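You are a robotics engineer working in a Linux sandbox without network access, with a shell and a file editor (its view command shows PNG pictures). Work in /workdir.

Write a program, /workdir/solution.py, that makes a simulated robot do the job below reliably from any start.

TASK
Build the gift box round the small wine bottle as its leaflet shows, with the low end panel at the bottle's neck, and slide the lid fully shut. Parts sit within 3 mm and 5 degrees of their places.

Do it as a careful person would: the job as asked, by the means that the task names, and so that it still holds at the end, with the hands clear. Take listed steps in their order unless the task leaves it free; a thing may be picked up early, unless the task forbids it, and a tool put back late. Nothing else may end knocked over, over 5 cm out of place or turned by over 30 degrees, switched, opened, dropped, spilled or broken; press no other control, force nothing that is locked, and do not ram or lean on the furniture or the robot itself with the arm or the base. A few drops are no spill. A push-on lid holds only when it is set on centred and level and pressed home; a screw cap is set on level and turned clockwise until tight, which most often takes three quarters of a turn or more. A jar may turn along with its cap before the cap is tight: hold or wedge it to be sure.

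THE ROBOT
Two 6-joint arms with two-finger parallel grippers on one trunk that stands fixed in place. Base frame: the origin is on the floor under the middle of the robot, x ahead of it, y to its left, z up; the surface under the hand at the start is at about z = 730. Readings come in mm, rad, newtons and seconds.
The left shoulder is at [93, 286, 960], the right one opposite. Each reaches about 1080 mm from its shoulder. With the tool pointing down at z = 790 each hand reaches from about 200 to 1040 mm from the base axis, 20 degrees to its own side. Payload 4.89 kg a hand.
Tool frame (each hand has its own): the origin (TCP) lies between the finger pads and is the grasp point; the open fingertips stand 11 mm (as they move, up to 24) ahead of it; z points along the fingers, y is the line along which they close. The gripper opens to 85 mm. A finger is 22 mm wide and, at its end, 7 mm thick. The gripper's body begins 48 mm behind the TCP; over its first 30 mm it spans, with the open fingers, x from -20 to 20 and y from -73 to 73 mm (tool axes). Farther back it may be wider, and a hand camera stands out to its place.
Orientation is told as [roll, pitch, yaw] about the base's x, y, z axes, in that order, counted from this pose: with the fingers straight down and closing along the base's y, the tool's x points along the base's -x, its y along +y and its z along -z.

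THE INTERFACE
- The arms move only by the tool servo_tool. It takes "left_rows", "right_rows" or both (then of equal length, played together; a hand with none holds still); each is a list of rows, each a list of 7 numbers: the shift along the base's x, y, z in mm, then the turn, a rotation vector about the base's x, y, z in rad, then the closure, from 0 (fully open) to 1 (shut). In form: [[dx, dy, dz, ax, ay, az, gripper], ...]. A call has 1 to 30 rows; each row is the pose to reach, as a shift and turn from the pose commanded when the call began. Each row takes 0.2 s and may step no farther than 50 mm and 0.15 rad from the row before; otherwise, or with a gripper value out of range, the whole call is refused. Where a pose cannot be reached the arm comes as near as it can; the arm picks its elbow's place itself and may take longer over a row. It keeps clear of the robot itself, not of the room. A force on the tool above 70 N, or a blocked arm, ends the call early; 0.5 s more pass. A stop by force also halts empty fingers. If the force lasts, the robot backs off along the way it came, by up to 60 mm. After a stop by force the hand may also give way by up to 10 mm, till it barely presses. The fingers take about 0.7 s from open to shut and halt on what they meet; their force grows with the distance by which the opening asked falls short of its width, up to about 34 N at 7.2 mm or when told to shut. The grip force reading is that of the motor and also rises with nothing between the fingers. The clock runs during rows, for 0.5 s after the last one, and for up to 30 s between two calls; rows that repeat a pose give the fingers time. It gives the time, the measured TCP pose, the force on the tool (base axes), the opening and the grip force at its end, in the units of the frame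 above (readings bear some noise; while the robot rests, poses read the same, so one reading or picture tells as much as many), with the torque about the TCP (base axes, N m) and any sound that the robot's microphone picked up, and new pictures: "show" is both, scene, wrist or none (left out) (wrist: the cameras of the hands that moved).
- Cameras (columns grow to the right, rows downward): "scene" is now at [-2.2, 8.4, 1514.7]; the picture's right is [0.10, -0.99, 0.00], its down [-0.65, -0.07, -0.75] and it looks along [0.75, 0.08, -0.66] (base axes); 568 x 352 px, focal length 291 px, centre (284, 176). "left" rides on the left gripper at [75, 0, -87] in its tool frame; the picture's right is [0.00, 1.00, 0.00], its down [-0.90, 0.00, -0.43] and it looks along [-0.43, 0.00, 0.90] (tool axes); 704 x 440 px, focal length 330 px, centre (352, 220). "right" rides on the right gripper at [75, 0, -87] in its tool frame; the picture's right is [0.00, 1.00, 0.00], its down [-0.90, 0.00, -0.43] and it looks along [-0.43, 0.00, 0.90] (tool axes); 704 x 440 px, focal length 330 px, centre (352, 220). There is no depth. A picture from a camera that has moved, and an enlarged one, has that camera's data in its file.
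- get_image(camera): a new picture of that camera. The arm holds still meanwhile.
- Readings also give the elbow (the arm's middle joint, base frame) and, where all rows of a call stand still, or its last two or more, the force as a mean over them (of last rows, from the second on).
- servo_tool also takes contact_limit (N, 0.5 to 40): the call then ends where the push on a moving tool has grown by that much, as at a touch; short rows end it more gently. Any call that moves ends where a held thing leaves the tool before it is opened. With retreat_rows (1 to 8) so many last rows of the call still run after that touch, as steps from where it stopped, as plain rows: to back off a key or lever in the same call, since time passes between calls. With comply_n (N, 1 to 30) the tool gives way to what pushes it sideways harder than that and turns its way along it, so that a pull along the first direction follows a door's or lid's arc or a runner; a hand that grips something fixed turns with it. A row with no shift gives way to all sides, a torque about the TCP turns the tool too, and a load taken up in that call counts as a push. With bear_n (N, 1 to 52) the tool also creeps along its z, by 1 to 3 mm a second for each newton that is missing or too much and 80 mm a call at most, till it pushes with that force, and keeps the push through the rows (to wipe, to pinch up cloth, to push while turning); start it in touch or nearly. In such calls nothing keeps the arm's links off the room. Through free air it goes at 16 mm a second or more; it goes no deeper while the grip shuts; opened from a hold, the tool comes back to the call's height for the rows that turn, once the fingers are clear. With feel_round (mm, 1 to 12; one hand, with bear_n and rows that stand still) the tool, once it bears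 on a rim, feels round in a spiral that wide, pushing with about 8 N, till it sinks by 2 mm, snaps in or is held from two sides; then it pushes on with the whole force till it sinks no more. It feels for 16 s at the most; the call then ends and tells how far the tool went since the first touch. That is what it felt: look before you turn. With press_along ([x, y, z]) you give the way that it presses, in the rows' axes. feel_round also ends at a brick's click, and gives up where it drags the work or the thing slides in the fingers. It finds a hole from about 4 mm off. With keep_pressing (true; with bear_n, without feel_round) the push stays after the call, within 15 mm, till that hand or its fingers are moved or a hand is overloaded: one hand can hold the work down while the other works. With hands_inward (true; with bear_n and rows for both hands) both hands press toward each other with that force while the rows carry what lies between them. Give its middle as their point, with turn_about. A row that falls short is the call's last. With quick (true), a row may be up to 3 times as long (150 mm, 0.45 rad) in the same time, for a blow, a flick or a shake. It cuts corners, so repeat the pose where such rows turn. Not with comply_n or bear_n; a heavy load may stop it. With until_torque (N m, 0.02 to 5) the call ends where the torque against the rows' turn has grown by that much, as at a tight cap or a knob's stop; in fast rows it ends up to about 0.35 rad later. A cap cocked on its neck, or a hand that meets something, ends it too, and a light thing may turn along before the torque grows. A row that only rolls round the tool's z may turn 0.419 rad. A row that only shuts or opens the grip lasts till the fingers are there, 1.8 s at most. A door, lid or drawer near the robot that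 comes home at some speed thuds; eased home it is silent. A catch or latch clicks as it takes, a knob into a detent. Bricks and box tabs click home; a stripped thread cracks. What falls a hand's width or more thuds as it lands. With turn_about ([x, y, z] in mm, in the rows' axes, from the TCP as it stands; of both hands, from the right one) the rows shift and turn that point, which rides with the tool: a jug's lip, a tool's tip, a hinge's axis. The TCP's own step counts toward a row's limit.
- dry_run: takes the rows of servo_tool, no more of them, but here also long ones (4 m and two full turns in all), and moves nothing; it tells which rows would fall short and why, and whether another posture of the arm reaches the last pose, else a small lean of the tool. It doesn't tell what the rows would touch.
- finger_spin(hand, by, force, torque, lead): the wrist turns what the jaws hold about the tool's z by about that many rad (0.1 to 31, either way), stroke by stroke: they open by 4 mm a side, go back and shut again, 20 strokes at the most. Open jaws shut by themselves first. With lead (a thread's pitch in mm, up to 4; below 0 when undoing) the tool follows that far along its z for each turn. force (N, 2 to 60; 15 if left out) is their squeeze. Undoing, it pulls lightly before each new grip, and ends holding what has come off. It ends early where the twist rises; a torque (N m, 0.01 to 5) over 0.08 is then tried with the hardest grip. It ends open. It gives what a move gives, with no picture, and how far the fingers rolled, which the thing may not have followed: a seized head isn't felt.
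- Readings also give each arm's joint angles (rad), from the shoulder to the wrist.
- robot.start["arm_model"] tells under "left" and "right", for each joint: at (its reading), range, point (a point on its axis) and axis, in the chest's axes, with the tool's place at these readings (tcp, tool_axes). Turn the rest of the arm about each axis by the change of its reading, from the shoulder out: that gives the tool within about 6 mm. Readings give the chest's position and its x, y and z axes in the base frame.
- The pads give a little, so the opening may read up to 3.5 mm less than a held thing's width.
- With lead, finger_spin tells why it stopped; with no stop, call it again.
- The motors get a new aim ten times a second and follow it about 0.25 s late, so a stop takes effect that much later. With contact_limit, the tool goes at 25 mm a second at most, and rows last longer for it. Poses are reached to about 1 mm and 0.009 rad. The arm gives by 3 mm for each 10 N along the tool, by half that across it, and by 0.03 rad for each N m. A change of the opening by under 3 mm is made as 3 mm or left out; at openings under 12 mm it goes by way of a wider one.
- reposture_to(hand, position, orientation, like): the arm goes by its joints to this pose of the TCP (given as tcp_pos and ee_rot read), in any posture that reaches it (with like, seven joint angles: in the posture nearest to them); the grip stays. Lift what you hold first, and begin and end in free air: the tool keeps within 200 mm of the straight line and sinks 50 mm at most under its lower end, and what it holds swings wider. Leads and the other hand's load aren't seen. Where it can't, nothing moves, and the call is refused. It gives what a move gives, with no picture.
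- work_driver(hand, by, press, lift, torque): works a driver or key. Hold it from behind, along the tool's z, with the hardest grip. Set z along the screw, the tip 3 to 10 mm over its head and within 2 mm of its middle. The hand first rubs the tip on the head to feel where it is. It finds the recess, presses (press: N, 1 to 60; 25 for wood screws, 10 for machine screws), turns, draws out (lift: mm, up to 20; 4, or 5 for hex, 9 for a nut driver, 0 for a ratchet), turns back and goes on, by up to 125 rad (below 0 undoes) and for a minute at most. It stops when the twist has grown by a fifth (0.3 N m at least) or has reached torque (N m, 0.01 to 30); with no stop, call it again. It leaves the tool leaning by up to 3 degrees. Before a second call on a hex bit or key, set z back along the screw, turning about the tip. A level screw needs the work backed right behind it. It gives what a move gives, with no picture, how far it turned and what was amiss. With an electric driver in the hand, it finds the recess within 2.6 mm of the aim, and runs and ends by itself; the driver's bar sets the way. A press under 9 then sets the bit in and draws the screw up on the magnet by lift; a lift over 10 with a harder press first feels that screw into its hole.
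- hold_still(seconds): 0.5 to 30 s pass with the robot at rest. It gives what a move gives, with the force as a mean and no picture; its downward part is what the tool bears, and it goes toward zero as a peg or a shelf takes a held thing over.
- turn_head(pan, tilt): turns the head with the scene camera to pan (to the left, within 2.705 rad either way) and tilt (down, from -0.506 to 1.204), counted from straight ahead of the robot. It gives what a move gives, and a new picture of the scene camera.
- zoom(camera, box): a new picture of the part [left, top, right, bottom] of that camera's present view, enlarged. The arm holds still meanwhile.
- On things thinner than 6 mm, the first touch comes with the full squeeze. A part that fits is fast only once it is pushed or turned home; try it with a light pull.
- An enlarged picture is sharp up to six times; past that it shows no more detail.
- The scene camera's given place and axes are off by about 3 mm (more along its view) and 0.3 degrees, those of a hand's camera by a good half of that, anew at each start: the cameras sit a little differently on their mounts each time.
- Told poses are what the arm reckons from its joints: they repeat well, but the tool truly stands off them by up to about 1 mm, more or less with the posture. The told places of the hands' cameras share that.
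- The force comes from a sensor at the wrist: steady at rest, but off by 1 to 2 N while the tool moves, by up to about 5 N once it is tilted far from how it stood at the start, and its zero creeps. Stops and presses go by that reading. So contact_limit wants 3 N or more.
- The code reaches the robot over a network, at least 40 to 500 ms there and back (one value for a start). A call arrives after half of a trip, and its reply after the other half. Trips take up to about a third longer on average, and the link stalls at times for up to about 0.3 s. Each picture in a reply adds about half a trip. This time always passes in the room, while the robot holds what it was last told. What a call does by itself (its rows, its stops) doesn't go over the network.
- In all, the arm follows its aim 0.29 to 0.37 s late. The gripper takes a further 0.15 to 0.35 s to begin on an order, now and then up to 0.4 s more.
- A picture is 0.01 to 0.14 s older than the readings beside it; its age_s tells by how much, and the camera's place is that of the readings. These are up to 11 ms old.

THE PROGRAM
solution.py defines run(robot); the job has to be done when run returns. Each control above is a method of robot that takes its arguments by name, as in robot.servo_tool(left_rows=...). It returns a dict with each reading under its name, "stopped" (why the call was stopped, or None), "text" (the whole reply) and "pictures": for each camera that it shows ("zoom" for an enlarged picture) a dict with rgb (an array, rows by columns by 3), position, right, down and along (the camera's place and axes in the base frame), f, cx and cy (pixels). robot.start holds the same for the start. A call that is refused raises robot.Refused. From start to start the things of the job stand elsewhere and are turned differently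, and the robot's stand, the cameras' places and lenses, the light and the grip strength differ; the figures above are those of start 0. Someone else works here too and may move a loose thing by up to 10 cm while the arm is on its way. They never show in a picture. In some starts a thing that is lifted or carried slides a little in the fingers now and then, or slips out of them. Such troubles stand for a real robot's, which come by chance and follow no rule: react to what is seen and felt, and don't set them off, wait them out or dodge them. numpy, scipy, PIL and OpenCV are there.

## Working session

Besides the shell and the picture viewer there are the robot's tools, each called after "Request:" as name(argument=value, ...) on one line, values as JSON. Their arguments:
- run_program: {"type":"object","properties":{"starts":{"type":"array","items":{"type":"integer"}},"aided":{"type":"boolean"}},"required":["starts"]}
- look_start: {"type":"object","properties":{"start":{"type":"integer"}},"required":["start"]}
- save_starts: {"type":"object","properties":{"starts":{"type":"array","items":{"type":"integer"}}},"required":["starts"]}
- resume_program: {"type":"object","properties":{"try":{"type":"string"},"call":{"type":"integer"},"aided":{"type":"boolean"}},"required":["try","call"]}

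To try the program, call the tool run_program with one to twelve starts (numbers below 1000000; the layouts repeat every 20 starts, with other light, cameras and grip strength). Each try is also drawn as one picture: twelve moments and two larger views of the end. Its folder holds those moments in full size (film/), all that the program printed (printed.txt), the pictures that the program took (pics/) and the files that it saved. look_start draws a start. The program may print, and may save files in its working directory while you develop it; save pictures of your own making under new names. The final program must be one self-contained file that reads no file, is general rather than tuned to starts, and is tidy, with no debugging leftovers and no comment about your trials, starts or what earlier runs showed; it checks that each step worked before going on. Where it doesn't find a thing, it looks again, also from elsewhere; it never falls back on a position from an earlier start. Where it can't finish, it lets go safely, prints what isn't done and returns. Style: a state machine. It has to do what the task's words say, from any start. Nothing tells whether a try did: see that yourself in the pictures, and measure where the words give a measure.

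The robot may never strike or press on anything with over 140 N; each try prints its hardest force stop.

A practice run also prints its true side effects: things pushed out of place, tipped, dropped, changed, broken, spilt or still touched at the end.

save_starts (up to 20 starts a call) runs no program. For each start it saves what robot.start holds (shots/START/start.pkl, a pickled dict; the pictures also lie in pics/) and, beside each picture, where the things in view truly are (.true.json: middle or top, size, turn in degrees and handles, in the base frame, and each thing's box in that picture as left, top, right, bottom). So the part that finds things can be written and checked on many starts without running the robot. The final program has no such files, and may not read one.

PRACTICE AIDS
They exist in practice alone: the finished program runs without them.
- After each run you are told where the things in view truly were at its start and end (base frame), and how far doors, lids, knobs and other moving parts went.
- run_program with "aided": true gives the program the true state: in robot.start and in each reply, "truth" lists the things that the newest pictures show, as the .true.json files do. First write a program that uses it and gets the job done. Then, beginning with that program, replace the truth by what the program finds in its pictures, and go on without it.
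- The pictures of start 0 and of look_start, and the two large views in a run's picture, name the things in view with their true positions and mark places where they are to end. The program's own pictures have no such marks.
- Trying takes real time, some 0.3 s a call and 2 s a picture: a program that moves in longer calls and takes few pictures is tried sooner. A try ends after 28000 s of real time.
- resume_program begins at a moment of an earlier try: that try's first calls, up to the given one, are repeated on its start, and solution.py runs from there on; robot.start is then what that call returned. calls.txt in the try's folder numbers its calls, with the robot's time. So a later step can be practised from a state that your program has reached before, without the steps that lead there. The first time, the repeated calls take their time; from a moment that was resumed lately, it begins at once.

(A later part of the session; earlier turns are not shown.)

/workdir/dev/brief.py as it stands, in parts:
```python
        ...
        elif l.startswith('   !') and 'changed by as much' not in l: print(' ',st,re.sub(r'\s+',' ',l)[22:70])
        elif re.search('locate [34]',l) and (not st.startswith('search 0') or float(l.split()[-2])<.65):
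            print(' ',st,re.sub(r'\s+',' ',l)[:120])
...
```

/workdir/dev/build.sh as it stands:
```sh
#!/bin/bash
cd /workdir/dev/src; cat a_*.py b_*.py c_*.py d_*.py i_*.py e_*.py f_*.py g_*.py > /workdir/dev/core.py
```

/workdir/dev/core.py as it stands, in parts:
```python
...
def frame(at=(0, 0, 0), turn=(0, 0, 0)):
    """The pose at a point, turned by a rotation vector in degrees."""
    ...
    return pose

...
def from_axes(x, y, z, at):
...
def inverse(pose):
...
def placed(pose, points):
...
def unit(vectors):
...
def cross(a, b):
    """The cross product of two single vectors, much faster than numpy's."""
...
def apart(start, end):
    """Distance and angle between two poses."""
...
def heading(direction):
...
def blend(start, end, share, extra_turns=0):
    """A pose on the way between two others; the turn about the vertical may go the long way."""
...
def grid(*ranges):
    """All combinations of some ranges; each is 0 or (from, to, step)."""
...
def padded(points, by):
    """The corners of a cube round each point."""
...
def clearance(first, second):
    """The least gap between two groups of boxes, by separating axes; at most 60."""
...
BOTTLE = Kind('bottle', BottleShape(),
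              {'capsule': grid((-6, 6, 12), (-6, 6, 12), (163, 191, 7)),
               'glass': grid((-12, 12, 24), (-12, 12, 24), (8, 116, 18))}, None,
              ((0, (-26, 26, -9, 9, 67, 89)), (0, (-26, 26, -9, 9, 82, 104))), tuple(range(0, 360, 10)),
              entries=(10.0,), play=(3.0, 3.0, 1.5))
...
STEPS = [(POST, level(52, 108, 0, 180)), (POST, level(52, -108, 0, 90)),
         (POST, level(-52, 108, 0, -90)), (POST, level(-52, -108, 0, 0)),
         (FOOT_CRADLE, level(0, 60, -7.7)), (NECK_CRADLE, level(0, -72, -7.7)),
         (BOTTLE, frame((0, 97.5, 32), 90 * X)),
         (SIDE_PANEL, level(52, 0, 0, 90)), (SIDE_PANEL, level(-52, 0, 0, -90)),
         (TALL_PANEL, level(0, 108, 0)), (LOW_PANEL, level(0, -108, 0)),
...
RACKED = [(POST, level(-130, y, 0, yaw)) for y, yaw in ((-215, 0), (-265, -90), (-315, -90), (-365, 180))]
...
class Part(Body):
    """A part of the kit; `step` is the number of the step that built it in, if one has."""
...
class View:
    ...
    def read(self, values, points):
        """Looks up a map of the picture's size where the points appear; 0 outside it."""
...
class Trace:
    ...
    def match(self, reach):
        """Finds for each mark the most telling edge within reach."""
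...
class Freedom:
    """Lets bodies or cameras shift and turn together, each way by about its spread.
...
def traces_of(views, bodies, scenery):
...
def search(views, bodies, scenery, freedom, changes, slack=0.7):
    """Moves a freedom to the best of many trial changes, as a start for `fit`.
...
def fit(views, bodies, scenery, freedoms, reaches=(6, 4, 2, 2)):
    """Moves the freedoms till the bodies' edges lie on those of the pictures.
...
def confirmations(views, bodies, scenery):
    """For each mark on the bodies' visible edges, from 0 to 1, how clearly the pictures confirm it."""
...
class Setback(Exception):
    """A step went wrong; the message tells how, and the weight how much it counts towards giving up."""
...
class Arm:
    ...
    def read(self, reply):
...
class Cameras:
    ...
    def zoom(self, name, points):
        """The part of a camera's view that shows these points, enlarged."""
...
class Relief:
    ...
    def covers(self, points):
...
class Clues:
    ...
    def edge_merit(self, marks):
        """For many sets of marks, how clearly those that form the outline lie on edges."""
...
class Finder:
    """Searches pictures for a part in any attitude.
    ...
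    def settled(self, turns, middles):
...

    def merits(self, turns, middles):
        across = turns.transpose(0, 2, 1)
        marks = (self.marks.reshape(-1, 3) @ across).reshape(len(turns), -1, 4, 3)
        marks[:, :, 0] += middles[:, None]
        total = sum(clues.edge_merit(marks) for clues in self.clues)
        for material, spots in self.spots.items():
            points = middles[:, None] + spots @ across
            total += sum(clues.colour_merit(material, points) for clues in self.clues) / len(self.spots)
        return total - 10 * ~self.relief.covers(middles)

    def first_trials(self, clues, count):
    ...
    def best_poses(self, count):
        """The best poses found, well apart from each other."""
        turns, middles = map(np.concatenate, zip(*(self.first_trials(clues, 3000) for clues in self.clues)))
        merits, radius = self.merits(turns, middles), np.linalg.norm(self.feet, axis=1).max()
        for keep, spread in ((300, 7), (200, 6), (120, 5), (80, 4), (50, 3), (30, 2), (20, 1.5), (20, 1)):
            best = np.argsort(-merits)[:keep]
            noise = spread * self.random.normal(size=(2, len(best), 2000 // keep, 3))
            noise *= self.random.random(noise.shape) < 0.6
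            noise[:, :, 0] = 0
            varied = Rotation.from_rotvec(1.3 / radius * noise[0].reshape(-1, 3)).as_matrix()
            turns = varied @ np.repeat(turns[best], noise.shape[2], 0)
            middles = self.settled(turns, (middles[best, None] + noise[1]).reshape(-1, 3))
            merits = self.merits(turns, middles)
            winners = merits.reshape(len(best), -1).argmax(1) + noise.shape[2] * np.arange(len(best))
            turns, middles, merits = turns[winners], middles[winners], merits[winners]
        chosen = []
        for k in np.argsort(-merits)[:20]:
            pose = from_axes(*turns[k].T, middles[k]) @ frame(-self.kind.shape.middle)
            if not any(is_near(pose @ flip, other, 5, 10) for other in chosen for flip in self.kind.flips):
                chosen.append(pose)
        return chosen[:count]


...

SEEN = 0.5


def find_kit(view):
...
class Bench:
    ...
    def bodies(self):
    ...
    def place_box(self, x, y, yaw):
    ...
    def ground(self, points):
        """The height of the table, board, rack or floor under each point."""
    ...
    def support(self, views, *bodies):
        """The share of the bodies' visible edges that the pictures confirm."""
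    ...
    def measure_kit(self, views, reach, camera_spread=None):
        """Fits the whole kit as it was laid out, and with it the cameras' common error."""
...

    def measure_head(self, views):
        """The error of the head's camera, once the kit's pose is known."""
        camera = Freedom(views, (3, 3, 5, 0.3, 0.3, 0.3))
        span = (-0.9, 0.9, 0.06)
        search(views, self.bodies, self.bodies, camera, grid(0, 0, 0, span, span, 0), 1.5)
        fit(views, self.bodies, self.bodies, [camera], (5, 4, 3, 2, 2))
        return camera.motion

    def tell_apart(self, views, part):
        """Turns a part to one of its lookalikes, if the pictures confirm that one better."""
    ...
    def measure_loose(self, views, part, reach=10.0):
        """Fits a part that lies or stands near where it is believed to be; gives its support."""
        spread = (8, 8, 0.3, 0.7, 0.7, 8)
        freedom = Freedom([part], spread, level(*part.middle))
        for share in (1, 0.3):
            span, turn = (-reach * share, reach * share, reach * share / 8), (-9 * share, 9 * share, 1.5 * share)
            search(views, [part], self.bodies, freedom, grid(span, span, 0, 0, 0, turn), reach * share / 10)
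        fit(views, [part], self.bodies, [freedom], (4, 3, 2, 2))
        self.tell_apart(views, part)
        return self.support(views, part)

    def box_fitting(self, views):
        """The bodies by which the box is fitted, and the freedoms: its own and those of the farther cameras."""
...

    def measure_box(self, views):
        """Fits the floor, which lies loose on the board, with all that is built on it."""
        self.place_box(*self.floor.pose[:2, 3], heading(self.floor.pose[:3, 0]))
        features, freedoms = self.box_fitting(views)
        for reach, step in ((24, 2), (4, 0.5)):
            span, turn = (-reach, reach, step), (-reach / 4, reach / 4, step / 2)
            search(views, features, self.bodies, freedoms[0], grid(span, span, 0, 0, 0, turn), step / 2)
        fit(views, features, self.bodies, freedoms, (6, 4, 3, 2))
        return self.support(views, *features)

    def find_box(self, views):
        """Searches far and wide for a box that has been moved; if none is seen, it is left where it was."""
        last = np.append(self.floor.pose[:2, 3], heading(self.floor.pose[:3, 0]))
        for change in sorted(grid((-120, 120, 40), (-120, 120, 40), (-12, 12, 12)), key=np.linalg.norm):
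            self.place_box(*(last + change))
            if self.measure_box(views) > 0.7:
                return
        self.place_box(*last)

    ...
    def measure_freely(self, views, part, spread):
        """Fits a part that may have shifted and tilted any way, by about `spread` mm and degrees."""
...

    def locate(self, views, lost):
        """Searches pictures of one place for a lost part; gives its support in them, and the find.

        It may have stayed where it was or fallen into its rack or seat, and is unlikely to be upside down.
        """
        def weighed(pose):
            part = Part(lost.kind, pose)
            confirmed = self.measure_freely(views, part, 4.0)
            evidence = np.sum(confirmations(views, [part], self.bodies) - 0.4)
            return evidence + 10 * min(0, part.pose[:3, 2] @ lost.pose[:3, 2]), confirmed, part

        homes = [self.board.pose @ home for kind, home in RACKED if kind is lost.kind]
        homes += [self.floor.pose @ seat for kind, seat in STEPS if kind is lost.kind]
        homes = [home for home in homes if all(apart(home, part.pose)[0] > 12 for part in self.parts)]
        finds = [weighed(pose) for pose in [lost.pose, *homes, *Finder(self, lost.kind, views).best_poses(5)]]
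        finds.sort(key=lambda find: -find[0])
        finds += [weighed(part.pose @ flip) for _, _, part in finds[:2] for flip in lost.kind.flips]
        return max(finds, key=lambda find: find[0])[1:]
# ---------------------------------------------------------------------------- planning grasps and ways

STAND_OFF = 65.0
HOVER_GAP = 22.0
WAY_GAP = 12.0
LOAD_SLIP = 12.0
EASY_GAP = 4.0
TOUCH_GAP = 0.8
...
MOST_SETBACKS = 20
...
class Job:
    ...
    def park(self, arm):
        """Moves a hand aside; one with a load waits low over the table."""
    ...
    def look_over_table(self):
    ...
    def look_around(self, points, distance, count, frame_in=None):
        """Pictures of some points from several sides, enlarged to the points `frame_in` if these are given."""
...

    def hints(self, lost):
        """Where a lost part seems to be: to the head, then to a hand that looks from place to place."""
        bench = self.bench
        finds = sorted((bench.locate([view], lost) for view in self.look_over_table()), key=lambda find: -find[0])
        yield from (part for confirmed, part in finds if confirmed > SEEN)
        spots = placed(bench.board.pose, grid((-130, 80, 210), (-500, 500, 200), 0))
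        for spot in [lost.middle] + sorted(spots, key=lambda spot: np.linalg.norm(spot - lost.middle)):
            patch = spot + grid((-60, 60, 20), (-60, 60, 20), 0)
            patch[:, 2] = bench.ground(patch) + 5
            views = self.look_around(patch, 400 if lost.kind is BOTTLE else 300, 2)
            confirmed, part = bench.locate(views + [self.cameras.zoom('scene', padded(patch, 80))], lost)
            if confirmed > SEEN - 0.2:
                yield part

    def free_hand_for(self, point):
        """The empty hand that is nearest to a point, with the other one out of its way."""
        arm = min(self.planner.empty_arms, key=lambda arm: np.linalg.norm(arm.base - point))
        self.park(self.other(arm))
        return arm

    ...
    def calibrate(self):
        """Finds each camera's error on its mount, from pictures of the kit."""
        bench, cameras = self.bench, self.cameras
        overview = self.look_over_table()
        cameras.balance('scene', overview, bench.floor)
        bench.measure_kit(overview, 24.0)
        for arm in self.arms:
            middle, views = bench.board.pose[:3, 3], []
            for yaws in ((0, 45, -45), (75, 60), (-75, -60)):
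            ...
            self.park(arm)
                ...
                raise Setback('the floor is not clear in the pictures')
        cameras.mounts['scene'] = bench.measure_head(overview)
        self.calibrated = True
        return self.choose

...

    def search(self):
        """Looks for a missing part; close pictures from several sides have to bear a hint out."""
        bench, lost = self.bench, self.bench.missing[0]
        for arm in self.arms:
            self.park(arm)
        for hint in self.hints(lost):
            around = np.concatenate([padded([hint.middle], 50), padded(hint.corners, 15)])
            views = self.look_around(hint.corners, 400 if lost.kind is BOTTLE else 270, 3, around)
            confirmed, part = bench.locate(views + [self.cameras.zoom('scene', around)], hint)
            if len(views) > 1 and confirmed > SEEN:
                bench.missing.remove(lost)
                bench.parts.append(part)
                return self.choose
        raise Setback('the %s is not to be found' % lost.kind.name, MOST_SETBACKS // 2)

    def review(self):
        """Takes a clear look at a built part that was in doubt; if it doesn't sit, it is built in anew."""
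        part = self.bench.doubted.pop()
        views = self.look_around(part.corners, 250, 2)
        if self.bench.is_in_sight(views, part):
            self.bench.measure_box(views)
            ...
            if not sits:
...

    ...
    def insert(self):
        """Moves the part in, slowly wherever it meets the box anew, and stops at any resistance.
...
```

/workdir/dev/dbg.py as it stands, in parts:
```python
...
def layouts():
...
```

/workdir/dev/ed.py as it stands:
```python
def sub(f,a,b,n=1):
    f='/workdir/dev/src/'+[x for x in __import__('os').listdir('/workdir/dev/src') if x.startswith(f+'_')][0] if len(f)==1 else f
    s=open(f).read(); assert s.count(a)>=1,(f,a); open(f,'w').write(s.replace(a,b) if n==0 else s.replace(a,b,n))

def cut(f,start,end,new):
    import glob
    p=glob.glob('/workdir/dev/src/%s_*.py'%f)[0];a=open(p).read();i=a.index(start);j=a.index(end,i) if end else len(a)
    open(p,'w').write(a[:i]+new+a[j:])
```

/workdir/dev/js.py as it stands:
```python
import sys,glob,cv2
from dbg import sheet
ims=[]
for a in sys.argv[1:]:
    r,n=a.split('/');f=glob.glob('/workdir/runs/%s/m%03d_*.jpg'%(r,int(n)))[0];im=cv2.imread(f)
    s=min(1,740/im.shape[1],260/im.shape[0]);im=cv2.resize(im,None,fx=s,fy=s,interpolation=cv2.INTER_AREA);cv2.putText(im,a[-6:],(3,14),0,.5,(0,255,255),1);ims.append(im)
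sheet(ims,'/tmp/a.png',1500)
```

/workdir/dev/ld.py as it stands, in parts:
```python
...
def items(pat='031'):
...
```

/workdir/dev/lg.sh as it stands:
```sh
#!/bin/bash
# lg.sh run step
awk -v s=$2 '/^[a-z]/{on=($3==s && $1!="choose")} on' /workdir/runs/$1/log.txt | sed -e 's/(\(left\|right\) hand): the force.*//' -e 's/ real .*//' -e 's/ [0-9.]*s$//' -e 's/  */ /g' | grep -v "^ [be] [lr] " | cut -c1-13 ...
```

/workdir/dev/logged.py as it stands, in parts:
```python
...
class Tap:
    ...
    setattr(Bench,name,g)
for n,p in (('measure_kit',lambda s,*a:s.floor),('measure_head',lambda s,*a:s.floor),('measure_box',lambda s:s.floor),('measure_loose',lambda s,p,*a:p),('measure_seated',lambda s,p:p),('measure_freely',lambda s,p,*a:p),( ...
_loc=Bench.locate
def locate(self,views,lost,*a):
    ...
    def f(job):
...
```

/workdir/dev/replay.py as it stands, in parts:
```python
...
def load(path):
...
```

```bash
cd /workdir/dev; cat > cal.py <<'E'
import sys,glob,re,numpy as np
from dbg import layouts
np.set_printoptions(precision=1,suppress=True,linewidth=200)
L=layouts()
for a in sys.argv[1:]:
  for d in sorted(glob.glob('/workdir/runs/'+a+'*')):
    K=L[int(d.split('start')[1])%20]['K'];t=open(d+'/log.txt').read()
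    k=[np.array(m.split(),float)[:2]-K[:2] for m in re.findall(r' kit d .* at \[(.*?)\]',t)]
    b=[np.array(m.split(),float)-[*K[:2],749] for m in re.findall(r' box d .* at \[(.*?)\]',t)]
    print(d[-11:],*k[1:3],'box',*b[:7:2],'sticks',t.count('sticks'))
E
python cal.py 028 031
```

```text
028_start40 [-0.1  0.4] [-0.4  0.9] box [-0.2  0.3  0.3] [-0.4  0.9  0.2] [-0.1  0.4 -0.1] [-0.5  0.7  0.3] sticks 0
028_start41 [0.4 0.5] [2.  0.4] box [0.3 0.2 0.5] [1.6 0.4 0.1] [0.3 0.4 0. ] [1.5 1.1 0.5] sticks 0
028_start42 [0.2 0.2] [0.3 1. ] box [0.2 0.3 0.5] [0.6 1.  0. ] [-0.2  0.4  0. ] sticks 0
028_start43 [0.4 0.4] [ 0.3 -0.7] box [ 0.4 -0.3  0.6] [ 0.5 -0.5  0.2] [-0.2  0.6  0.1] [-2.7 -0.5  0.2] sticks 0
028_start44 [ 0.4 -1.7] [-0.1 -1.6] box [ 0.3 -1.6  0.6] [-0.1 -1.7  0.1] [-0.1 -2.   0. ] [ 0.6 -2.1  0.3] sticks 0
028_start45 [ 1.4 -0.4] [-0.6 -1.5] box [-0.3 -1.9  0.5] [-0.9 -1.8  0.2] [-1.1 -1.5  0. ] sticks 0
028_start46 [-0.2  1.3] [0.3 0. ] box [ 0.6  0.  -0.3] [ 0.1 -0.2  0.3] [0.5 0.3 0.1] sticks 0
028_start47 [0.7 0.3] [ 1.1 -0.8] box [ 0.7  0.7 -0.1] [-0.9  0.1  0. ] [-1.   1.4  0.6] [-0.2  0.6  0.2] sticks 0
028_start49 [1.2 0.2] [ 0.5 -1.3] box [1.2 0.1 0.6] [ 0.5 -1.   0.3] [ 0.7 -1.3  0.1] [ 0.9 -1.1  0.1] sticks 0
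028_start51 [-0.4 -0.8] [-1.   0.7] box [-0.3 -1.1  0.4] [-4.7  3.2  0.4] [-5.3  3.1  0. ] [-5.1  3.6  0.3] sticks 0
028_start54 [-0.4 -0.8] [-1.1 -0.3] box [-1.5  0.  -0.4] [-1.8 -0.4  0. ] [-2.3  0.1  0. ] [-2.7  0.8  0.3] sticks 1
028_start56 [-0.3  0.4] [0.4 1.7] box [0.2 1.4 0.2] [0.5 1.4 0. ] [0.4 1.4 0. ] [0.  1.5 0.2] sticks 0
31_start100 [-0.8  0.6] [0.5 1.7] box [-1.  -0.1  0.7] [-1.2  0.   0.6] [0.3 1.4 0.3] [ 0.2  1.6 -0.1] sticks 2
31_start101 [0.6 0. ] [-0.8 -1.2] box [ 0.4 -0.3  0.6] [-0.8 -1.3  0.2] [ 0.2 -0.5  0.1] [-0.9 -1.7  0.2] sticks 0
31_start102 [0.3 0.6] [-0.1 -0.3] box [ 0.2 -0.2  0.6] [-0.3 -0.7  0.2] [-0.2 -0.2 -0.2] [-0.2 -1.2  0.2] sticks 1
31_start103 [ 2.1 -0.6] [-0.5 -1.9] box [ 1.3 -0.7  0.3] [-0.3 -1.8  0.1] [-2.7 -0.5  0. ] [-0.1 -1.8  0. ] sticks 8
31_start104 [1.1 1.1] [ 1.5 -0.6] box [ 1.5 -1.4  0.2] [ 1.3 -0.9  0. ] [ 1.3 -0.8  0. ] [ 1.3 -0.4  0.6] sticks 1
31_start105 [-0.5  0.8] [0.9 0.3] box [-0.6  0.1  0.7] [ 0.8 -0.3 -0.2] [0.7 0.1 0.3] [0.6 0.3 0. ] sticks 1
31_start106 [ 0.4 -0.9] [-1.3 -0.6] box [-0.6 -0.7  0.5] [-1.3 -0.6  0.2] [-1.2 -0.6  0.4] [-1.4 -0.5  0.3] sticks 4
31_start107 [-0.2  0.9] [ 0.6 -0.9] box [ 0.1  0.6 -0.3] [ 0.5 -0.7  0.2] [-0.1  0.8 -0.4] [-0.1  0.8 -0.4] sticks 2
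```

```bash
cd /workdir/dev; cat > st.py <<'E'
import sys,glob,re
for a in sys.argv[1:]:
  for d in sorted(glob.glob('/workdir/runs/'+a+'*')):
    L=open(d+'/log.txt').read().split('\n')
    for i,l in enumerate(L):
        if 'sticks' in l and 'post' in l:
            j=max(k for k in range(i) if L[k].startswith('align'))
            if L[j-1].startswith('recover') or L[j-2].startswith('recover') or L[j-3].startswith('recover'): continue
            p=max(k for k in range(i) if ' plan ' in L[k]);print(d[-3:],re.sub(r'\s+',' ',L[p]))
            e=next(k for k in range(i,len(L)) if L[k].startswith('release'))
            for x in L[j-2:e]:
                if re.match(r'\s+(e|f|\d+ (box|held)) |align|  SET',x): print('   ',re.sub(r'\s+',' ',x).split(' real')[0][:125])
E
python st.py 031_start104 031_start105 031_start100
```

```text
104  plan corner post right cost 0.5 [ 0. 0. 72.9] [ 0. -0. -1.] w 18.0 38.0 True
     e r 268 fast [0.01, -0.21, -0.2] [0.19, -0.07, 0.16]
    align step 3 call 158 t 369
     30 box d [-0.3 0.4 0.2] [ 0. -0. 0.] sup [0.98, 0.99, 0.98] 0.91 at [786.3 19.6 749.6] 0.8s
     31 held d [-0.3 -0.1 0.2] [ 0.1 -0.3 0.2] sup [0.88, 0.78, 0.85] 0.85 at [734.3 -88.9 820.1] 0.5s
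     f [733.5 -87.6 857.7] [ 0.5 -0.2 0. ] [2. 5. 2.]
     e r 0 slow [-0.19, 0.65, -0.3] [0.29, 0.14, -0.11]
     f [733.9 -88.2 835.8] [-0.1 0. 0.5] [-9. -3. 4.]
     e r 0 fast [0.0, 0.0, 0.0] [-0.11, 0.0, -0.0]
     f [733.9 -88.3 835.7] [ 0. -0.4 1.1] [-2. -1. 3.]
     e r 0 fast [0.0, 0.1, 0.0] [0.0, 0.0, 0.0]
     SETBACK the corner post sticks 7 mm before its seat
     f [734.3 -88.1 857.8] [ 0. 0. -0.6] [-3. -3. 1.]
     e r 21 slow [0.5, 0.24, 0.1] [0.0, 0.0, 0.0]
    align step 3 call 167 t 383
     31 box d [ 0.1 0. -0.2] [-0. 0. -0.] sup [0.97, 0.99, 0.98] 0.91 at [786.3 19.7 749.4] 1.3s
     32 held d [-0.1 0.3 -1. ] [-0.1 -0. 0. ] sup [0.91, 0.87, 0.86] 0.88 at [734.6 -88. 818.8] 1.3s
     f [733.1 -87.5 858.3] [ 0.3 0. -0.1] [-1. 2. 0.]
     e r 0 slow [-0.78, 0.17, -0.29] [-0.29, 0.1, 0.44]
     f [733.4 -87.7 830.3] [-0.2 0.1 2.6] [-6. 0. 3.]
     e r 29 slow [-0.6, -0.09, 1.51] [-0.29, 0.05, 0.44]
105  plan corner post right cost 1.0 [-0. 0. 72.9] [ 0. 0. -1.] w 18.0 38.0 True
     e r 239 fast [0.23, -0.22, -0.2] [-0.11, 0.08, -0.11]
    align step 1 call 117 t 292
     22 box d [ 1.3 -0.5 -0.9] [-0.1 0.1 -0. ] sup [1.0, 0.98, 0.96] 0.94 at [685.8 19.7 748.8] 0.5s
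     23 held d [ 0.4 0.1 -0.3] [-0.2 -0.1 0.2] sup [0.98, 0.79, 0.83] 0.85 at [737.5 -88.2 819.9] 0.9s
     f [737.2 -89.5 858.6] [ 0.6 0.8 -0.6] [-12. 10. 1.]
     e r 1 slow [-0.19, -0.56, 0.23] [-0.21, -0.18, 0.11]
     f [737.6 -89.1 835. ] [0.7 1. 0. ] [-9. 11. 1.]
     e r 0 fast [0.0, 0.0, 0.0] [0.0, 0.0, 0.0]
     f [737.6 -89. 834.9] [0.6 1. 0.1] [-10. 12. 1.]
     e r 0 fast [0.0, 0.0, 0.0] [0.0, 0.0, 0.0]
     SETBACK the corner post sticks 6 mm before its seat
     f [737.6 -89.2 857. ] [ 0.6 0.9 -0.4] [-11. 10. -2.]
     e r 21 slow [-0.04, -0.21, 0.1] [0.0, 0.0, 0.0]
    align step 1 call 126 t 306
     23 box d [-0.2 0.1 -0.3] [-0. -0. -0.] sup [0.99, 0.99, 0.96] 0.94 at [685.8 19.6 748.9] 0.3s
     24 held d [-0.1 0.3 -0.2] [0.1 0.1 0.2] sup [0.98, 0.76, 0.83] 0.85 at [738.6 -88.7 818.4] 0.4s
     f [736.4 -89.2 856.9] [ 0.7 0.6 -1.2] [-7. 10. -1.]
     e r 1 slow [-0.05, -0.01, -0.19] [0.32, -0.02, 0.31]
     f [736.3 -89.1 829.1] [1.1 0.8 1.4] [-8. 17. 0.]
     e r 28 slow [-0.11, 0.09, 0.64] [0.32, -0.02, 0.31]
100  plan corner post left cost 1.0 [ 0. 0. 72.9] [ 0. -0. -1.] w 18.0 38.0 True
     e l 371 fast [-0.22, 0.1, 0.13] [-0.05, -0.11, -0.23]
    align step 0 call 77 t 187
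     15 box d [-1.5 -1.8 0.7] [ 0. -0. -0.] sup [0.96, 1.0, 0.99] 0.99 at [834. 119.9 749.7] 0.4s
     16 held d [0. 0.4 0.2] [-0.1 -0.2 0.1] sup [0.84, 0.86, 0.82] 0.84 at [887.5 230. 820.4] 0.6s
     f [887.3 226.4 859.1] [-0.1 0. 0. ] [-1. -1. -1.]
     e l 3 slow [0.21, -0.04, -0.14] [-0.17, -0.25, -0.18]
     f [887.3 226. 835.7] [-0.7 0.6 1.6] [ -3. -12. 0.]
     e l 0 fast [0.0, 0.0, 0.1] [0.0, 0.0, 0.0]
     f [887.3 226.1 835.7] [-0.9 0.7 1.6] [ -5. -14. 0.]
     e l 0 fast [0.0, 0.0, 0.0] [0.0, 0.11, -0.0]
     SETBACK the corner post sticks 6 mm before its seat
     f [886.9 226.2 857.5] [-0.2 -0.8 -0.4] [14. -2. -4.]
     e l 22 slow [-0.4, 0.12, -0.2] [0.0, 0.11, -0.0]
    align step 0 call 86 t 201
     16 box d [ 0. 0.4 -0.3] [-0. -0. -0.] sup [0.96, 0.98, 0.98] 0.98 at [834.1 119.9 749.6] 0.4s
     17 held d [-0.1 0.3 -0. ] [ 0.2 0. -0. ] sup [0.92, 0.87, 0.83] 0.87 at [886.3 227.1 819. ] 0.4s
     f [887. 226.1 857.2] [-0.5 -0.5 -0.1] [10. -7. -4.]
     e l 0 slow [-0.25, 0.37, -0.29] [0.0, 0.29, -0.18]
     f [887.2 226.2 829.9] [-0.5 -0.3 2.2] [ 8. -7. 1.]
     e l 28 slow [-0.05, 0.45, 0.96] [0.0, 0.17, -0.18]
100  plan corner post right cost 9.9 [20.8 0. 35.3] [-1. 0. 0.1] w 18.0 38.0 False
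     e l 169 fast [-0.36, -0.01, -0.44] [-0.2, -0.05, -0.1]
    align step 3 call 231 t 580
     40 box d [-1.3 -1.6 0.7] [ 0. -0. 0.2] sup [0.91, 1.0, 0.97] 0.91 at [834. 120.2 749.6] 0.9s
     41 held d [ 0.1 -1.9 0.1] [-1.3 -0.3 -0.2] sup [0.88, 0.95, 0.87] 0.89 at [782.5 12. 819.2] 0.9s
     f [783.2 12.2 861.9] [-0.2 0.5 -0.4] [-6. -1. 0.]
     e l 1 slow [0.62, -0.03, 0.21] [-0.09, -0.26, 0.02]
     f [782.8 12. 838.2] [-0.1 0.4 0.9] [0. 1. 0.]
     e l 0 fast [0.0, 0.0, 0.0] [0.0, 0.0, 0.0]
     f [782.7 12. 838.1] [-0.1 0.9 1.5] [-6. 0. 0.]
     e l 0 fast [0.0, 0.0, 0.0] [0.0, 0.0, 0.0]
     SETBACK the corner post sticks 6 mm before its seat
     f [782.4 12.1 860.3] [ 0.3 0. -0.3] [ 1. 4. -1.]
     e l 22 slow [-0.25, 0.15, 0.2] [-0.11, -0.0, -0.0]
    align step 3 call 240 t 595
     41 box d [ 0.1 -0. -0.1] [-0. 0. -0.] sup [0.87, 1.0, 0.98] 0.91 at [834. 120.2 749.6] 2.0s
     42 held d [-0. 0. -0.] [-0. -0. 0.] sup [0.9, 0.93, 0.89] 0.9 at [781.9 11.9 818.5] 1.6s
     f [782.7 13.1 860.3] [-0.5 0.2 0.5] [-2. -6. 0.]
     e l 0 slow [0.04, 0.02, 0.28] [-0.16, 0.25, 0.05]
     f [782.7 13. 832.5] [ 0.1 -0.1 2.5] [ 4. 4. -1.]
     e l 28 slow [-0.03, -0.14, 1.0] [0.12, 0.25, 0.06]
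```

```bash
cd /workdir/dev; python js.py 031_start103/{66,65} 031_start100/{16,17}
```

```text
(no output)
```

View /tmp/a.png

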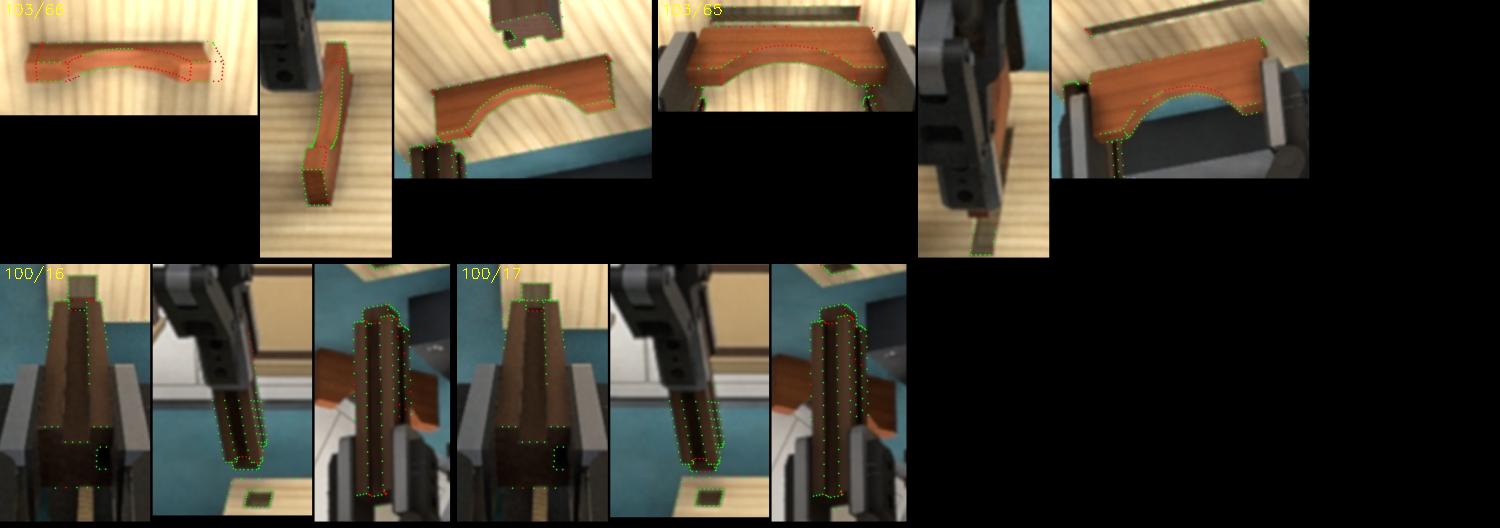

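```bash
cd /workdir/dev; bash lg.sh 031_start103 5 | grep "box d\|held d\|loose" | head -8;  python js.py 031_start103/{67,68,72}; grep -h " box d" /workdir/runs/0{28,29,31}_*/log.txt | sed 's/.*sup \[//; s/,.*//' | sort -n | awk '{a[NR]=$1} END{print NR; for(i=1;i<40;i++) printf "%s ",a[i]}'
```

```text
 67 loose d [ 2.3 1.3 -0.2] [ 0.1 -0.3 0.6] sup [0.82, 0.22] 0.52 at [622.1 355.6 765.3]
 67 box d [-0.3 -1.7 -0.2] [-0.1 -0. -0. ] sup [0.25, 0.88, 0.89] 0.73 at [731.9 118.3 749.1]
 68 held d [-0.7 2.1 -2.4] [-1.8 -0. -0.4] sup [0.76, 0.3, 0.56] 0.66 at [731.5 50.2 793.9]
 68 box d [ 0.8 -0.3 0.7] [-0. -0. -0.] sup [0.37, 0.8, 0.98] 0.73 at [732.6 117.9 749.5]
 69 held d [-0.3 0.1 -0.1] [-0.1 0.1 -0.1] sup [0.67, 0.05, 0.69] 0.66 at [732. 46.3 795.9]
 69 box d [-0.7 2.4 -0.2] [0. 0. 0.] sup [0.62, 0.83, 0.88] 0.71 at [732. 120.2 748.8]
 70 held d [-0.2 0.1 -0. ] [ 0.1 0. -0. ] sup [0.65, 0.3, 0.45] 0.55 at [732.9 46.3 793.9]
 70 box d [-0.2 -2.6 1.3] [-0.1 -0. -0. ] sup [0.38, 0.84, 0.87] 0.72 at [732.2 117.9 749.5]
630
0.0 0.0 0.0 0.0 0.0 0.0 0.0 0.0 0.0 0.0 0.0 0.0 0.0 0.05 0.05 0.08 0.1 0.1 0.1 0.15 0.2 0.24 0.25 0.25 0.25 0.3 0.3 0.3 0.3 0.3 0.3 0.3 0.3 0.31 0.31 0.32 0.33 0.34 0.35 
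```

View /tmp/a.png

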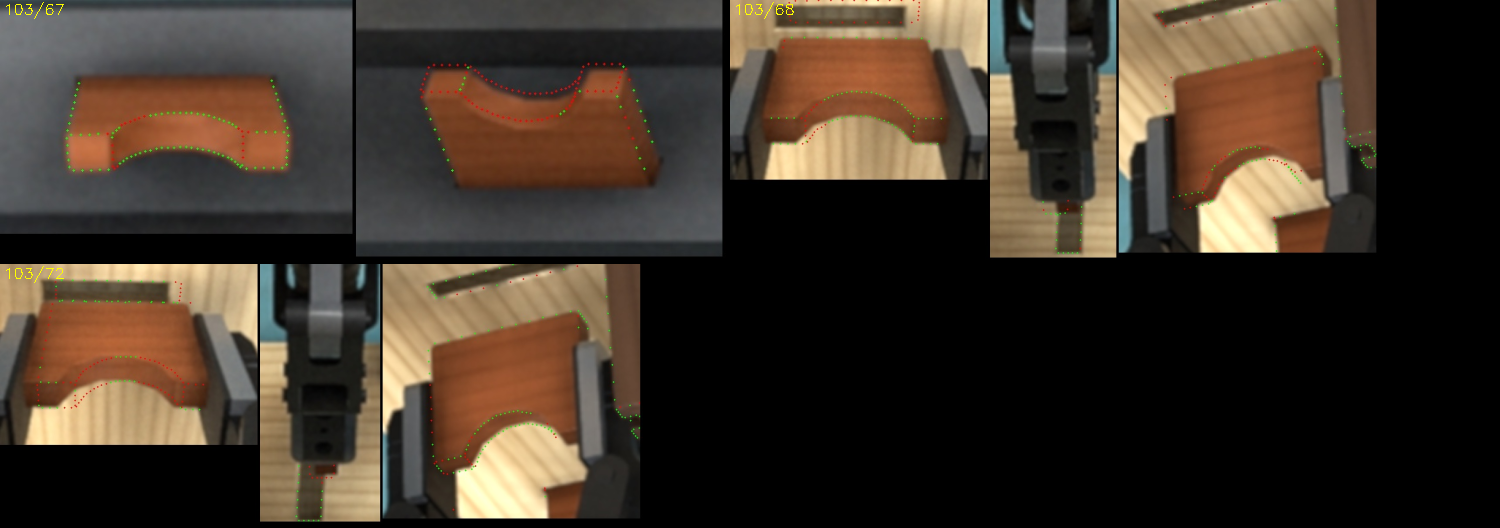

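```bash
cd /workdir/dev; grep -h "locate" /workdir/runs/031_start10[07]/log.txt | grep "foot" | sed 's/  */ /g' | head -14; grep -A8 -e "--- 7" /workdir/tab.txt | grep foot;  python js.py 031_start100/{12,13,14} 031_start107/{12,13}
```

```text
 11 locate 1 foot cradle [808.3 444.1 849. ] [-0.4 -0.8 0.3] 138 0.81 1.2s
 12 locate 1 foot cradle [ 668.1 -233.4 832. ] [ 0.2 -0.1 1. ] -19 0.79 1.1s
 13 locate 1 foot cradle [695.4 354.1 804.5] [-0. 0.9 0.5] -152 0.76 1.2s
 14 locate 4 foot cradle [950.3 362.5 758.2] [ 0. -0.1 1. ] 122 0.86 5.7s
 9 locate 1 foot cradle [892.2 365. 769.9] [ 0. -0. 1.] -177 0.4 3.9s
 10 locate 1 foot cradle [890. 370. 769.5] [0. 0. 1.] 0 0.0 3.3s
 11 locate 1 foot cradle [737.4 292.9 795.9] [ 0.7 -0.7 0.1] -141 0.68 1.6s
 12 locate 4 foot cradle [630.2 196.4 754.6] [ 0.6 0.4 -0.7] 105 0.71 10.8s
 42 locate 1 foot cradle [876.8 -36.2 827.5] [ 0.4 -0. 0.9] 178 0.67 1.7s
 43 locate 1 foot cradle [630.2 196.4 754.6] [ 0.6 0.4 -0.7] 105 0.0 1.5s
 44 locate 1 foot cradle [892.2 170.1 825. ] [-0.1 -0. -1. ] 11 0.9 2.3s
 45 locate 4 foot cradle [904.8 -35.1 776.6] [-0. 0. -1.] -163 0.64 4.7s
 46 locate 1 foot cradle [831. -33.2 868.9] [-0.8 -0.2 -0.5] -12 0.64 2.2s
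 47 locate 1 foot cradle [ 834.3 -300.7 800.8] [-0.4 -0.4 -0.9] 172 0.65 4.3s
    bottle foot cradle         [996.0, 333.0, 756.0] [70.0, 8.0, 27.0] -104.0 0 [742.0, 769.0] []
```

View /tmp/a.png

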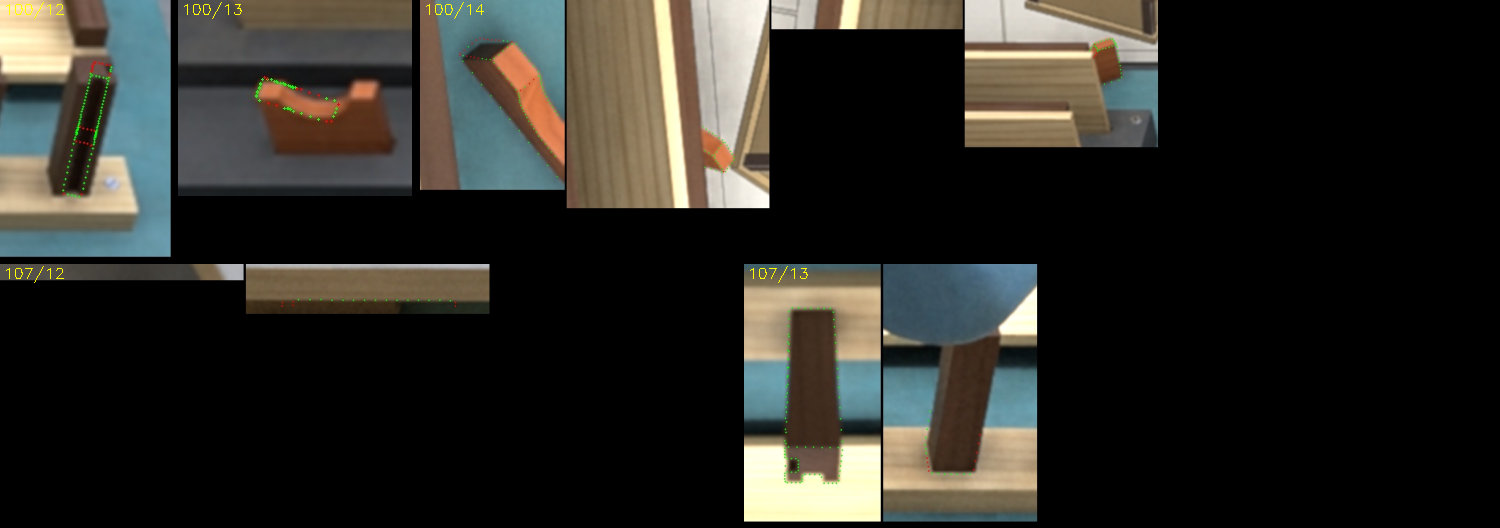

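```bash
cd /workdir/dev; export OMP_NUM_THREADS=1; cat > /tmp/e.py <<'E'
import sys; sys.path.insert(0,'/workdir/dev')
from ed import *
cut('e',"    def locate(self, views, lost):",None,'''    def locate(self, views, lost):
        """Searches pictures of one place for a lost part; gives the evidence for the best find, and the find.

        Each confirmed mark on an edge counts for it, each other one against it, and so do the
        colours. It may have stayed where it was or fallen into its rack or seat, and is unlikely
        to be upside down.
        """
        finder, others = Finder(self, lost.kind, views), np.concatenate([part.solids for part in self.parts])

        def weighed(pose):
            part = Part(lost.kind, pose)
            self.measure_freely(views, part, 4.0)
            evidence = np.sum(confirmations(views, [part], self.bodies) - 0.4) + 25 * finder.colour_merit(part.pose)
            evidence += 10 * min(0, part.pose[:3, 2] @ lost.pose[:3, 2])
            return evidence if clearance(part.solids, others) > -6 else -np.inf, part

        homes = [self.board.pose @ home for kind, home in RACKED if kind is lost.kind]
        homes += [self.floor.pose @ seat for kind, seat in STEPS if kind is lost.kind]
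        homes = [home for home in homes if all(apart(home, part.pose)[0] > 12 for part in self.parts)]
        finds = sorted(map(weighed, [lost.pose, *homes, *finder.best_poses(5)]), key=lambda find: -find[0])
        finds += [weighed(part.pose @ flip) for _, part in finds[:2] for flip in lost.kind.flips]
        evidence, part = max(finds, key=lambda find: find[0])
        part.pose = finder.levelled(part.pose)
        return evidence, part
''')
sub('i','''    def merits(self, turns, middles):
        across = turns.transpose(0, 2, 1)
        marks = (self.marks.reshape(-1, 3) @ across).reshape(len(turns), -1, 4, 3)
        marks[:, :, 0] += middles[:, None]
        total = sum(clues.edge_merit(marks) for clues in self.clues)
        for material, spots in self.spots.items():
            points = middles[:, None] + spots @ across
            total += sum(clues.colour_merit(material, points) for clues in self.clues) / len(self.spots)
        return total - 10 * ~self.relief.covers(middles)
''','''    def pose_of(self, turn, middle):
        return from_axes(*turn.T, middle) @ frame(-self.kind.shape.middle)

    def levelled(self, pose):
        """Makes a pose level if it nearly is, and lets it rest on what is just under it."""
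        up = pose[:3, :3] @ unit(np.where(np.abs(pose[2, :3]) < 0.06, 0, pose[2, :3]))
        turn = Rotation.from_rotvec(cross(up, Z)).as_matrix() @ pose[:3, :3]
        middle = placed(pose, self.kind.shape.middle)
        resting = self.settled(turn[None], middle[None])[0]
        return self.pose_of(turn, resting if abs(resting[2] - middle[2]) < 3 else middle)

    def colour_merits(self, turns, middles):
        return sum(clues.colour_merit(material, middles[:, None] + spots @ turns.transpose(0, 2, 1))
                   for clues in self.clues for material, spots in self.spots.items()) / len(self.spots)

    def colour_merit(self, pose):
        return self.colour_merits(pose[None, :3, :3], placed(pose, [self.kind.shape.middle]))[0]

    def merits(self, turns, middles):
        marks = (self.marks.reshape(-1, 3) @ turns.transpose(0, 2, 1)).reshape(len(turns), -1, 4, 3)
        marks[:, :, 0] += middles[:, None]
        edges = sum(clues.edge_merit(marks) for clues in self.clues)
        return edges + self.colour_merits(turns, middles) - 10 * ~self.relief.covers(middles)
''')
sub('i',"            pose = from_axes(*turns[k].T, middles[k]) @ frame(-self.kind.shape.middle)\n","            pose = self.pose_of(turns[k], middles[k])\n")
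sub('e',"SEEN = 0.5\n","SEEN = 0.5\nHINTED, FOUND = 40, 100\n")
sub('e','''        self.tell_apart(views, part)
        return self.support(views, part)

    def box_fitting''','''        self.tell_apart(views, part)
        return max(self.support(views, part), self.support(views[:1], part))

    def box_fitting''')
cut('e','    def measure_box(self','    def find_box','''    def measure_box(self, views):
        """Fits the floor, which lies loose on the board, with all that is built on it.

        The cameras disagree a little. The first is the one that counts; the others are shifted to suit it.
        """
        self.place_box(*self.floor.pose[:2, 3], heading(self.floor.pose[:3, 0]))
        features, freedoms = self.box_fitting(views)
        for reach, step in ((24, 2), (4, 0.5)):
            span, turn = (-reach, reach, step), (-reach / 4, reach / 4, step / 2)
            search(views, features, self.bodies, freedoms[0], grid(span, span, 0, 0, 0, turn), step / 2)
        fit(views, features, self.bodies, freedoms, (6, 4, 3, 2))
        if self.support(views[:1], *features) < 0.8:
            together = Freedom([*self.box, *views[1:]], (4, 4, 0, 0, 0, 0), self.floor.pose)
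            search(views[:1], features, self.bodies, together, grid((-6, 6, 0.3), (-6, 6, 0.3), 0, 0, 0, 0), 0.3)
            fit(views, features, self.bodies, self.box_fitting(views)[1], (6, 4, 3, 2))
        return self.support(views, *features)

''')
sub('e','''    def measure_head(self, views):
        """The error of the head's camera, once the kit's pose is known."""
''','''    def measure_head(self, views, kit):
        """The error of the head's camera, given the kit's pose."""
        change = kit @ inverse(self.board.pose)
        for body in self.bodies:
            body.pose = change @ body.pose
''')
sub('g','''        bench.measure_kit(overview, 24.0)
        for arm in self.arms:''','''        bench.measure_kit(overview, 24.0)
        kits = []
        for arm in self.arms:''')
sub('g','''        cameras.mounts['scene'] = bench.measure_head(overview)
''','''            kits.append(bench.board.pose)
        cameras.mounts['scene'] = bench.measure_head(overview, blend(*kits, 0.5))
''')
cut('g','    def hints(self','    def free_hand_for','''    def hints(self, lost):
        """Where a lost part seems to be: to the head, then to a hand that looks from place to place."""
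        bench = self.bench
        views = [self.cameras.zoom('scene', padded([lost.middle], 110)), *self.look_over_table()]
        finds = sorted((bench.locate([view], lost) for view in views), key=lambda find: -find[0])
        yield from (part for evidence, part in finds[:2] if evidence > HINTED)
        spots = placed(bench.board.pose, grid((-130, 80, 210), (-500, 500, 200), 0))
        for spot in [lost.middle] + sorted(spots, key=lambda spot: np.linalg.norm(spot - lost.middle)):
            patch = spot + grid((-60, 60, 20), (-60, 60, 20), 0)
            patch[:, 2] = bench.ground(patch) + 5
            views = self.look_around(patch, 400 if lost.kind is BOTTLE else 300, 2)
            evidence, part = bench.locate(views + [self.cameras.zoom('scene', padded(patch, 80))], lost)
            if evidence > HINTED:
                yield part

''')
cut('g','    def search(self):','    def review','''    def search(self):
        """Looks for a missing part; close pictures from several sides have to bear a hint out."""
        bench, lost = self.bench, self.bench.missing[0]
        for arm in self.arms:
            self.park(arm)
        for hint in self.hints(lost):
            for _ in range(3):
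                around = np.concatenate([padded([hint.middle], 50), padded(hint.corners, 15)])
                views = self.look_around(hint.corners, 400 if lost.kind is BOTTLE else 270, 3, around)
                evidence, part = bench.locate(views + [self.cameras.zoom('scene', around)], hint)
                elsewhere, hint = np.linalg.norm(part.middle - hint.middle) > 35, part
                if evidence < HINTED or not elsewhere:
                    break
            if evidence > FOUND:
                bench.missing.remove(lost)
                bench.parts.append(part)
                return self.choose
        raise Setback('the %s is not to be found' % lost.kind.name, MOST_SETBACKS // 2)

''')
sub('/workdir/dev/brief.py',"float(l.split()[-2])<.65)","float(l.split()[-2])<150)")
sub('/workdir/dev/logged.py',"('measure_head',lambda s,*a:s.floor)","('measure_head',lambda s,*a:s.floor)")
E
python /tmp/e.py; bash build.sh
cat > t24.py <<'E'
"""box fits on recorded held/seated dumps: old result vs new"""
from replay import *
import sys
from multiprocessing import Pool
def one(f):
    views,b,args=load(f);part=b.bodies[args[0]]
    if 'seated' in f: part.step=None
    before=b.floor.pose;feat=b.box_fitting(views)[0];s0=[round(b.support([v],*feat),2) for v in views]
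    if s0[0]>=.8: return None
    n=sum(map(len,traces_of(views[:1],feat,b.bodies)))
    b.measure_box(views)
    return f[-26:-4],n,s0,[round(b.support([v],*feat),2) for v in views],(b.floor.pose-before)[:3,3]
if __name__=='__main__':
    F=[f for p in sys.argv[1:] for k in('held','seated') for f in sorted(glob.glob(f'/workdir/runs/{p}/m*_{k}.pkl'))]
    for r in Pool(2).imap(one,F,8):
        if r and (np.linalg.norm(r[4])>.7): print(*r)
E
time python t24.py 031_start103 028_start43 031_start100 031_start106 028_start51 028_start47
```

```text
031_start103/m025_held 284 [np.float64(0.57), np.float64(0.96), np.float64(0.91)] [np.float64(0.91), np.float64(0.96), np.float64(0.91)] [4.5 0.1 0.2]
031_start103/m068_held 364 [np.float64(0.24), np.float64(0.88), np.float64(0.84)] [np.float64(0.87), np.float64(0.88), np.float64(0.86)] [4.9 2.2 0.4]
031_start103/m069_held 360 [np.float64(0.26), np.float64(0.87), np.float64(0.88)] [np.float64(0.87), np.float64(0.87), np.float64(0.87)] [ 4.1  2.4 -0.1]
031_start103/m070_held 358 [np.float64(0.29), np.float64(0.87), np.float64(0.84)] [np.float64(0.85), np.float64(0.88), np.float64(0.86)] [4.7 0.3 1. ]
031_start103/m071_held 361 [np.float64(0.27), np.float64(0.87), np.float64(0.85)] [np.float64(0.86), np.float64(0.87), np.float64(0.85)] [4.5 2.4 0.1]
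031_start103/m072_held 358 [np.float64(0.29), np.float64(0.87), np.float64(0.85)] [np.float64(0.87), np.float64(0.88), np.float64(0.87)] [4.3 0.2 0.7]
031_start103/m073_held 361 [np.float64(0.27), np.float64(0.87), np.float64(0.86)] [np.float64(0.88), np.float64(0.87), np.float64(0.86)] [ 4.4  2.5 -0.1]
031_start103/m074_held 360 [np.float64(0.22), np.float64(0.87), np.float64(0.87)] [np.float64(0.85), np.float64(0.88), np.float64(0.88)] [4.  2.5 0.8]
031_start103/m075_held 358 [np.float64(0.18), np.float64(0.87), np.float64(0.88)] [np.float64(0.87), np.float64(0.87), np.float64(0.87)] [ 4.6  2.  -0. ]
031_start103/m076_held 360 [np.float64(0.25), np.float64(0.87), np.float64(0.86)] [np.float64(0.87), np.float64(0.88), np.float64(0.87)] [2.8 3.  0.7]
031_start103/m077_held 360 [np.float64(0.27), np.float64(0.87), np.float64(0.88)] [np.float64(0.86), np.float64(0.88), np.float64(0.88)] [ 4.3  2.4 -0.1]
031_start103/m078_held 360 [np.float64(0.26), np.float64(0.88), np.float64(0.87)] [np.float64(0.87), np.float64(0.87), np.float64(0.88)] [2.3 2.6 0.8]
1_start103/m026_seated 435 [np.float64(0.57), np.float64(0.94), np.float64(0.9)] [np.float64(0.96), np.float64(0.93), np.float64(0.89)] [4.3 0.1 0.1]
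1_start103/m066_seated 283 [np.float64(0.36), np.float64(0.9), np.float64(0.87)] [np.float64(0.81), np.float64(0.91), np.float64(0.87)] [ 4.5  0.5 -0. ]
031_start100/m034_held 253 [np.float64(0.41), np.float64(0.97), np.float64(0.37)] [np.float64(0.92), np.float64(0.98), np.float64(0.92)] [-1.3 -0.8 -0.5]
031_start106/m044_held 383 [np.float64(0.67), np.float64(0.92), np.float64(0.28)] [np.float64(0.91), np.float64(0.92), np.float64(0.87)] [0.8 0.3 0.3]
/028_start51/m028_held 348 [np.float64(0.79), np.float64(0.91)] [np.float64(0.82), np.float64(0.97)] [-0.7  0.2 -0.1]
real	0m35.533s
user	1m5.064s
sys	0m1.210s
```

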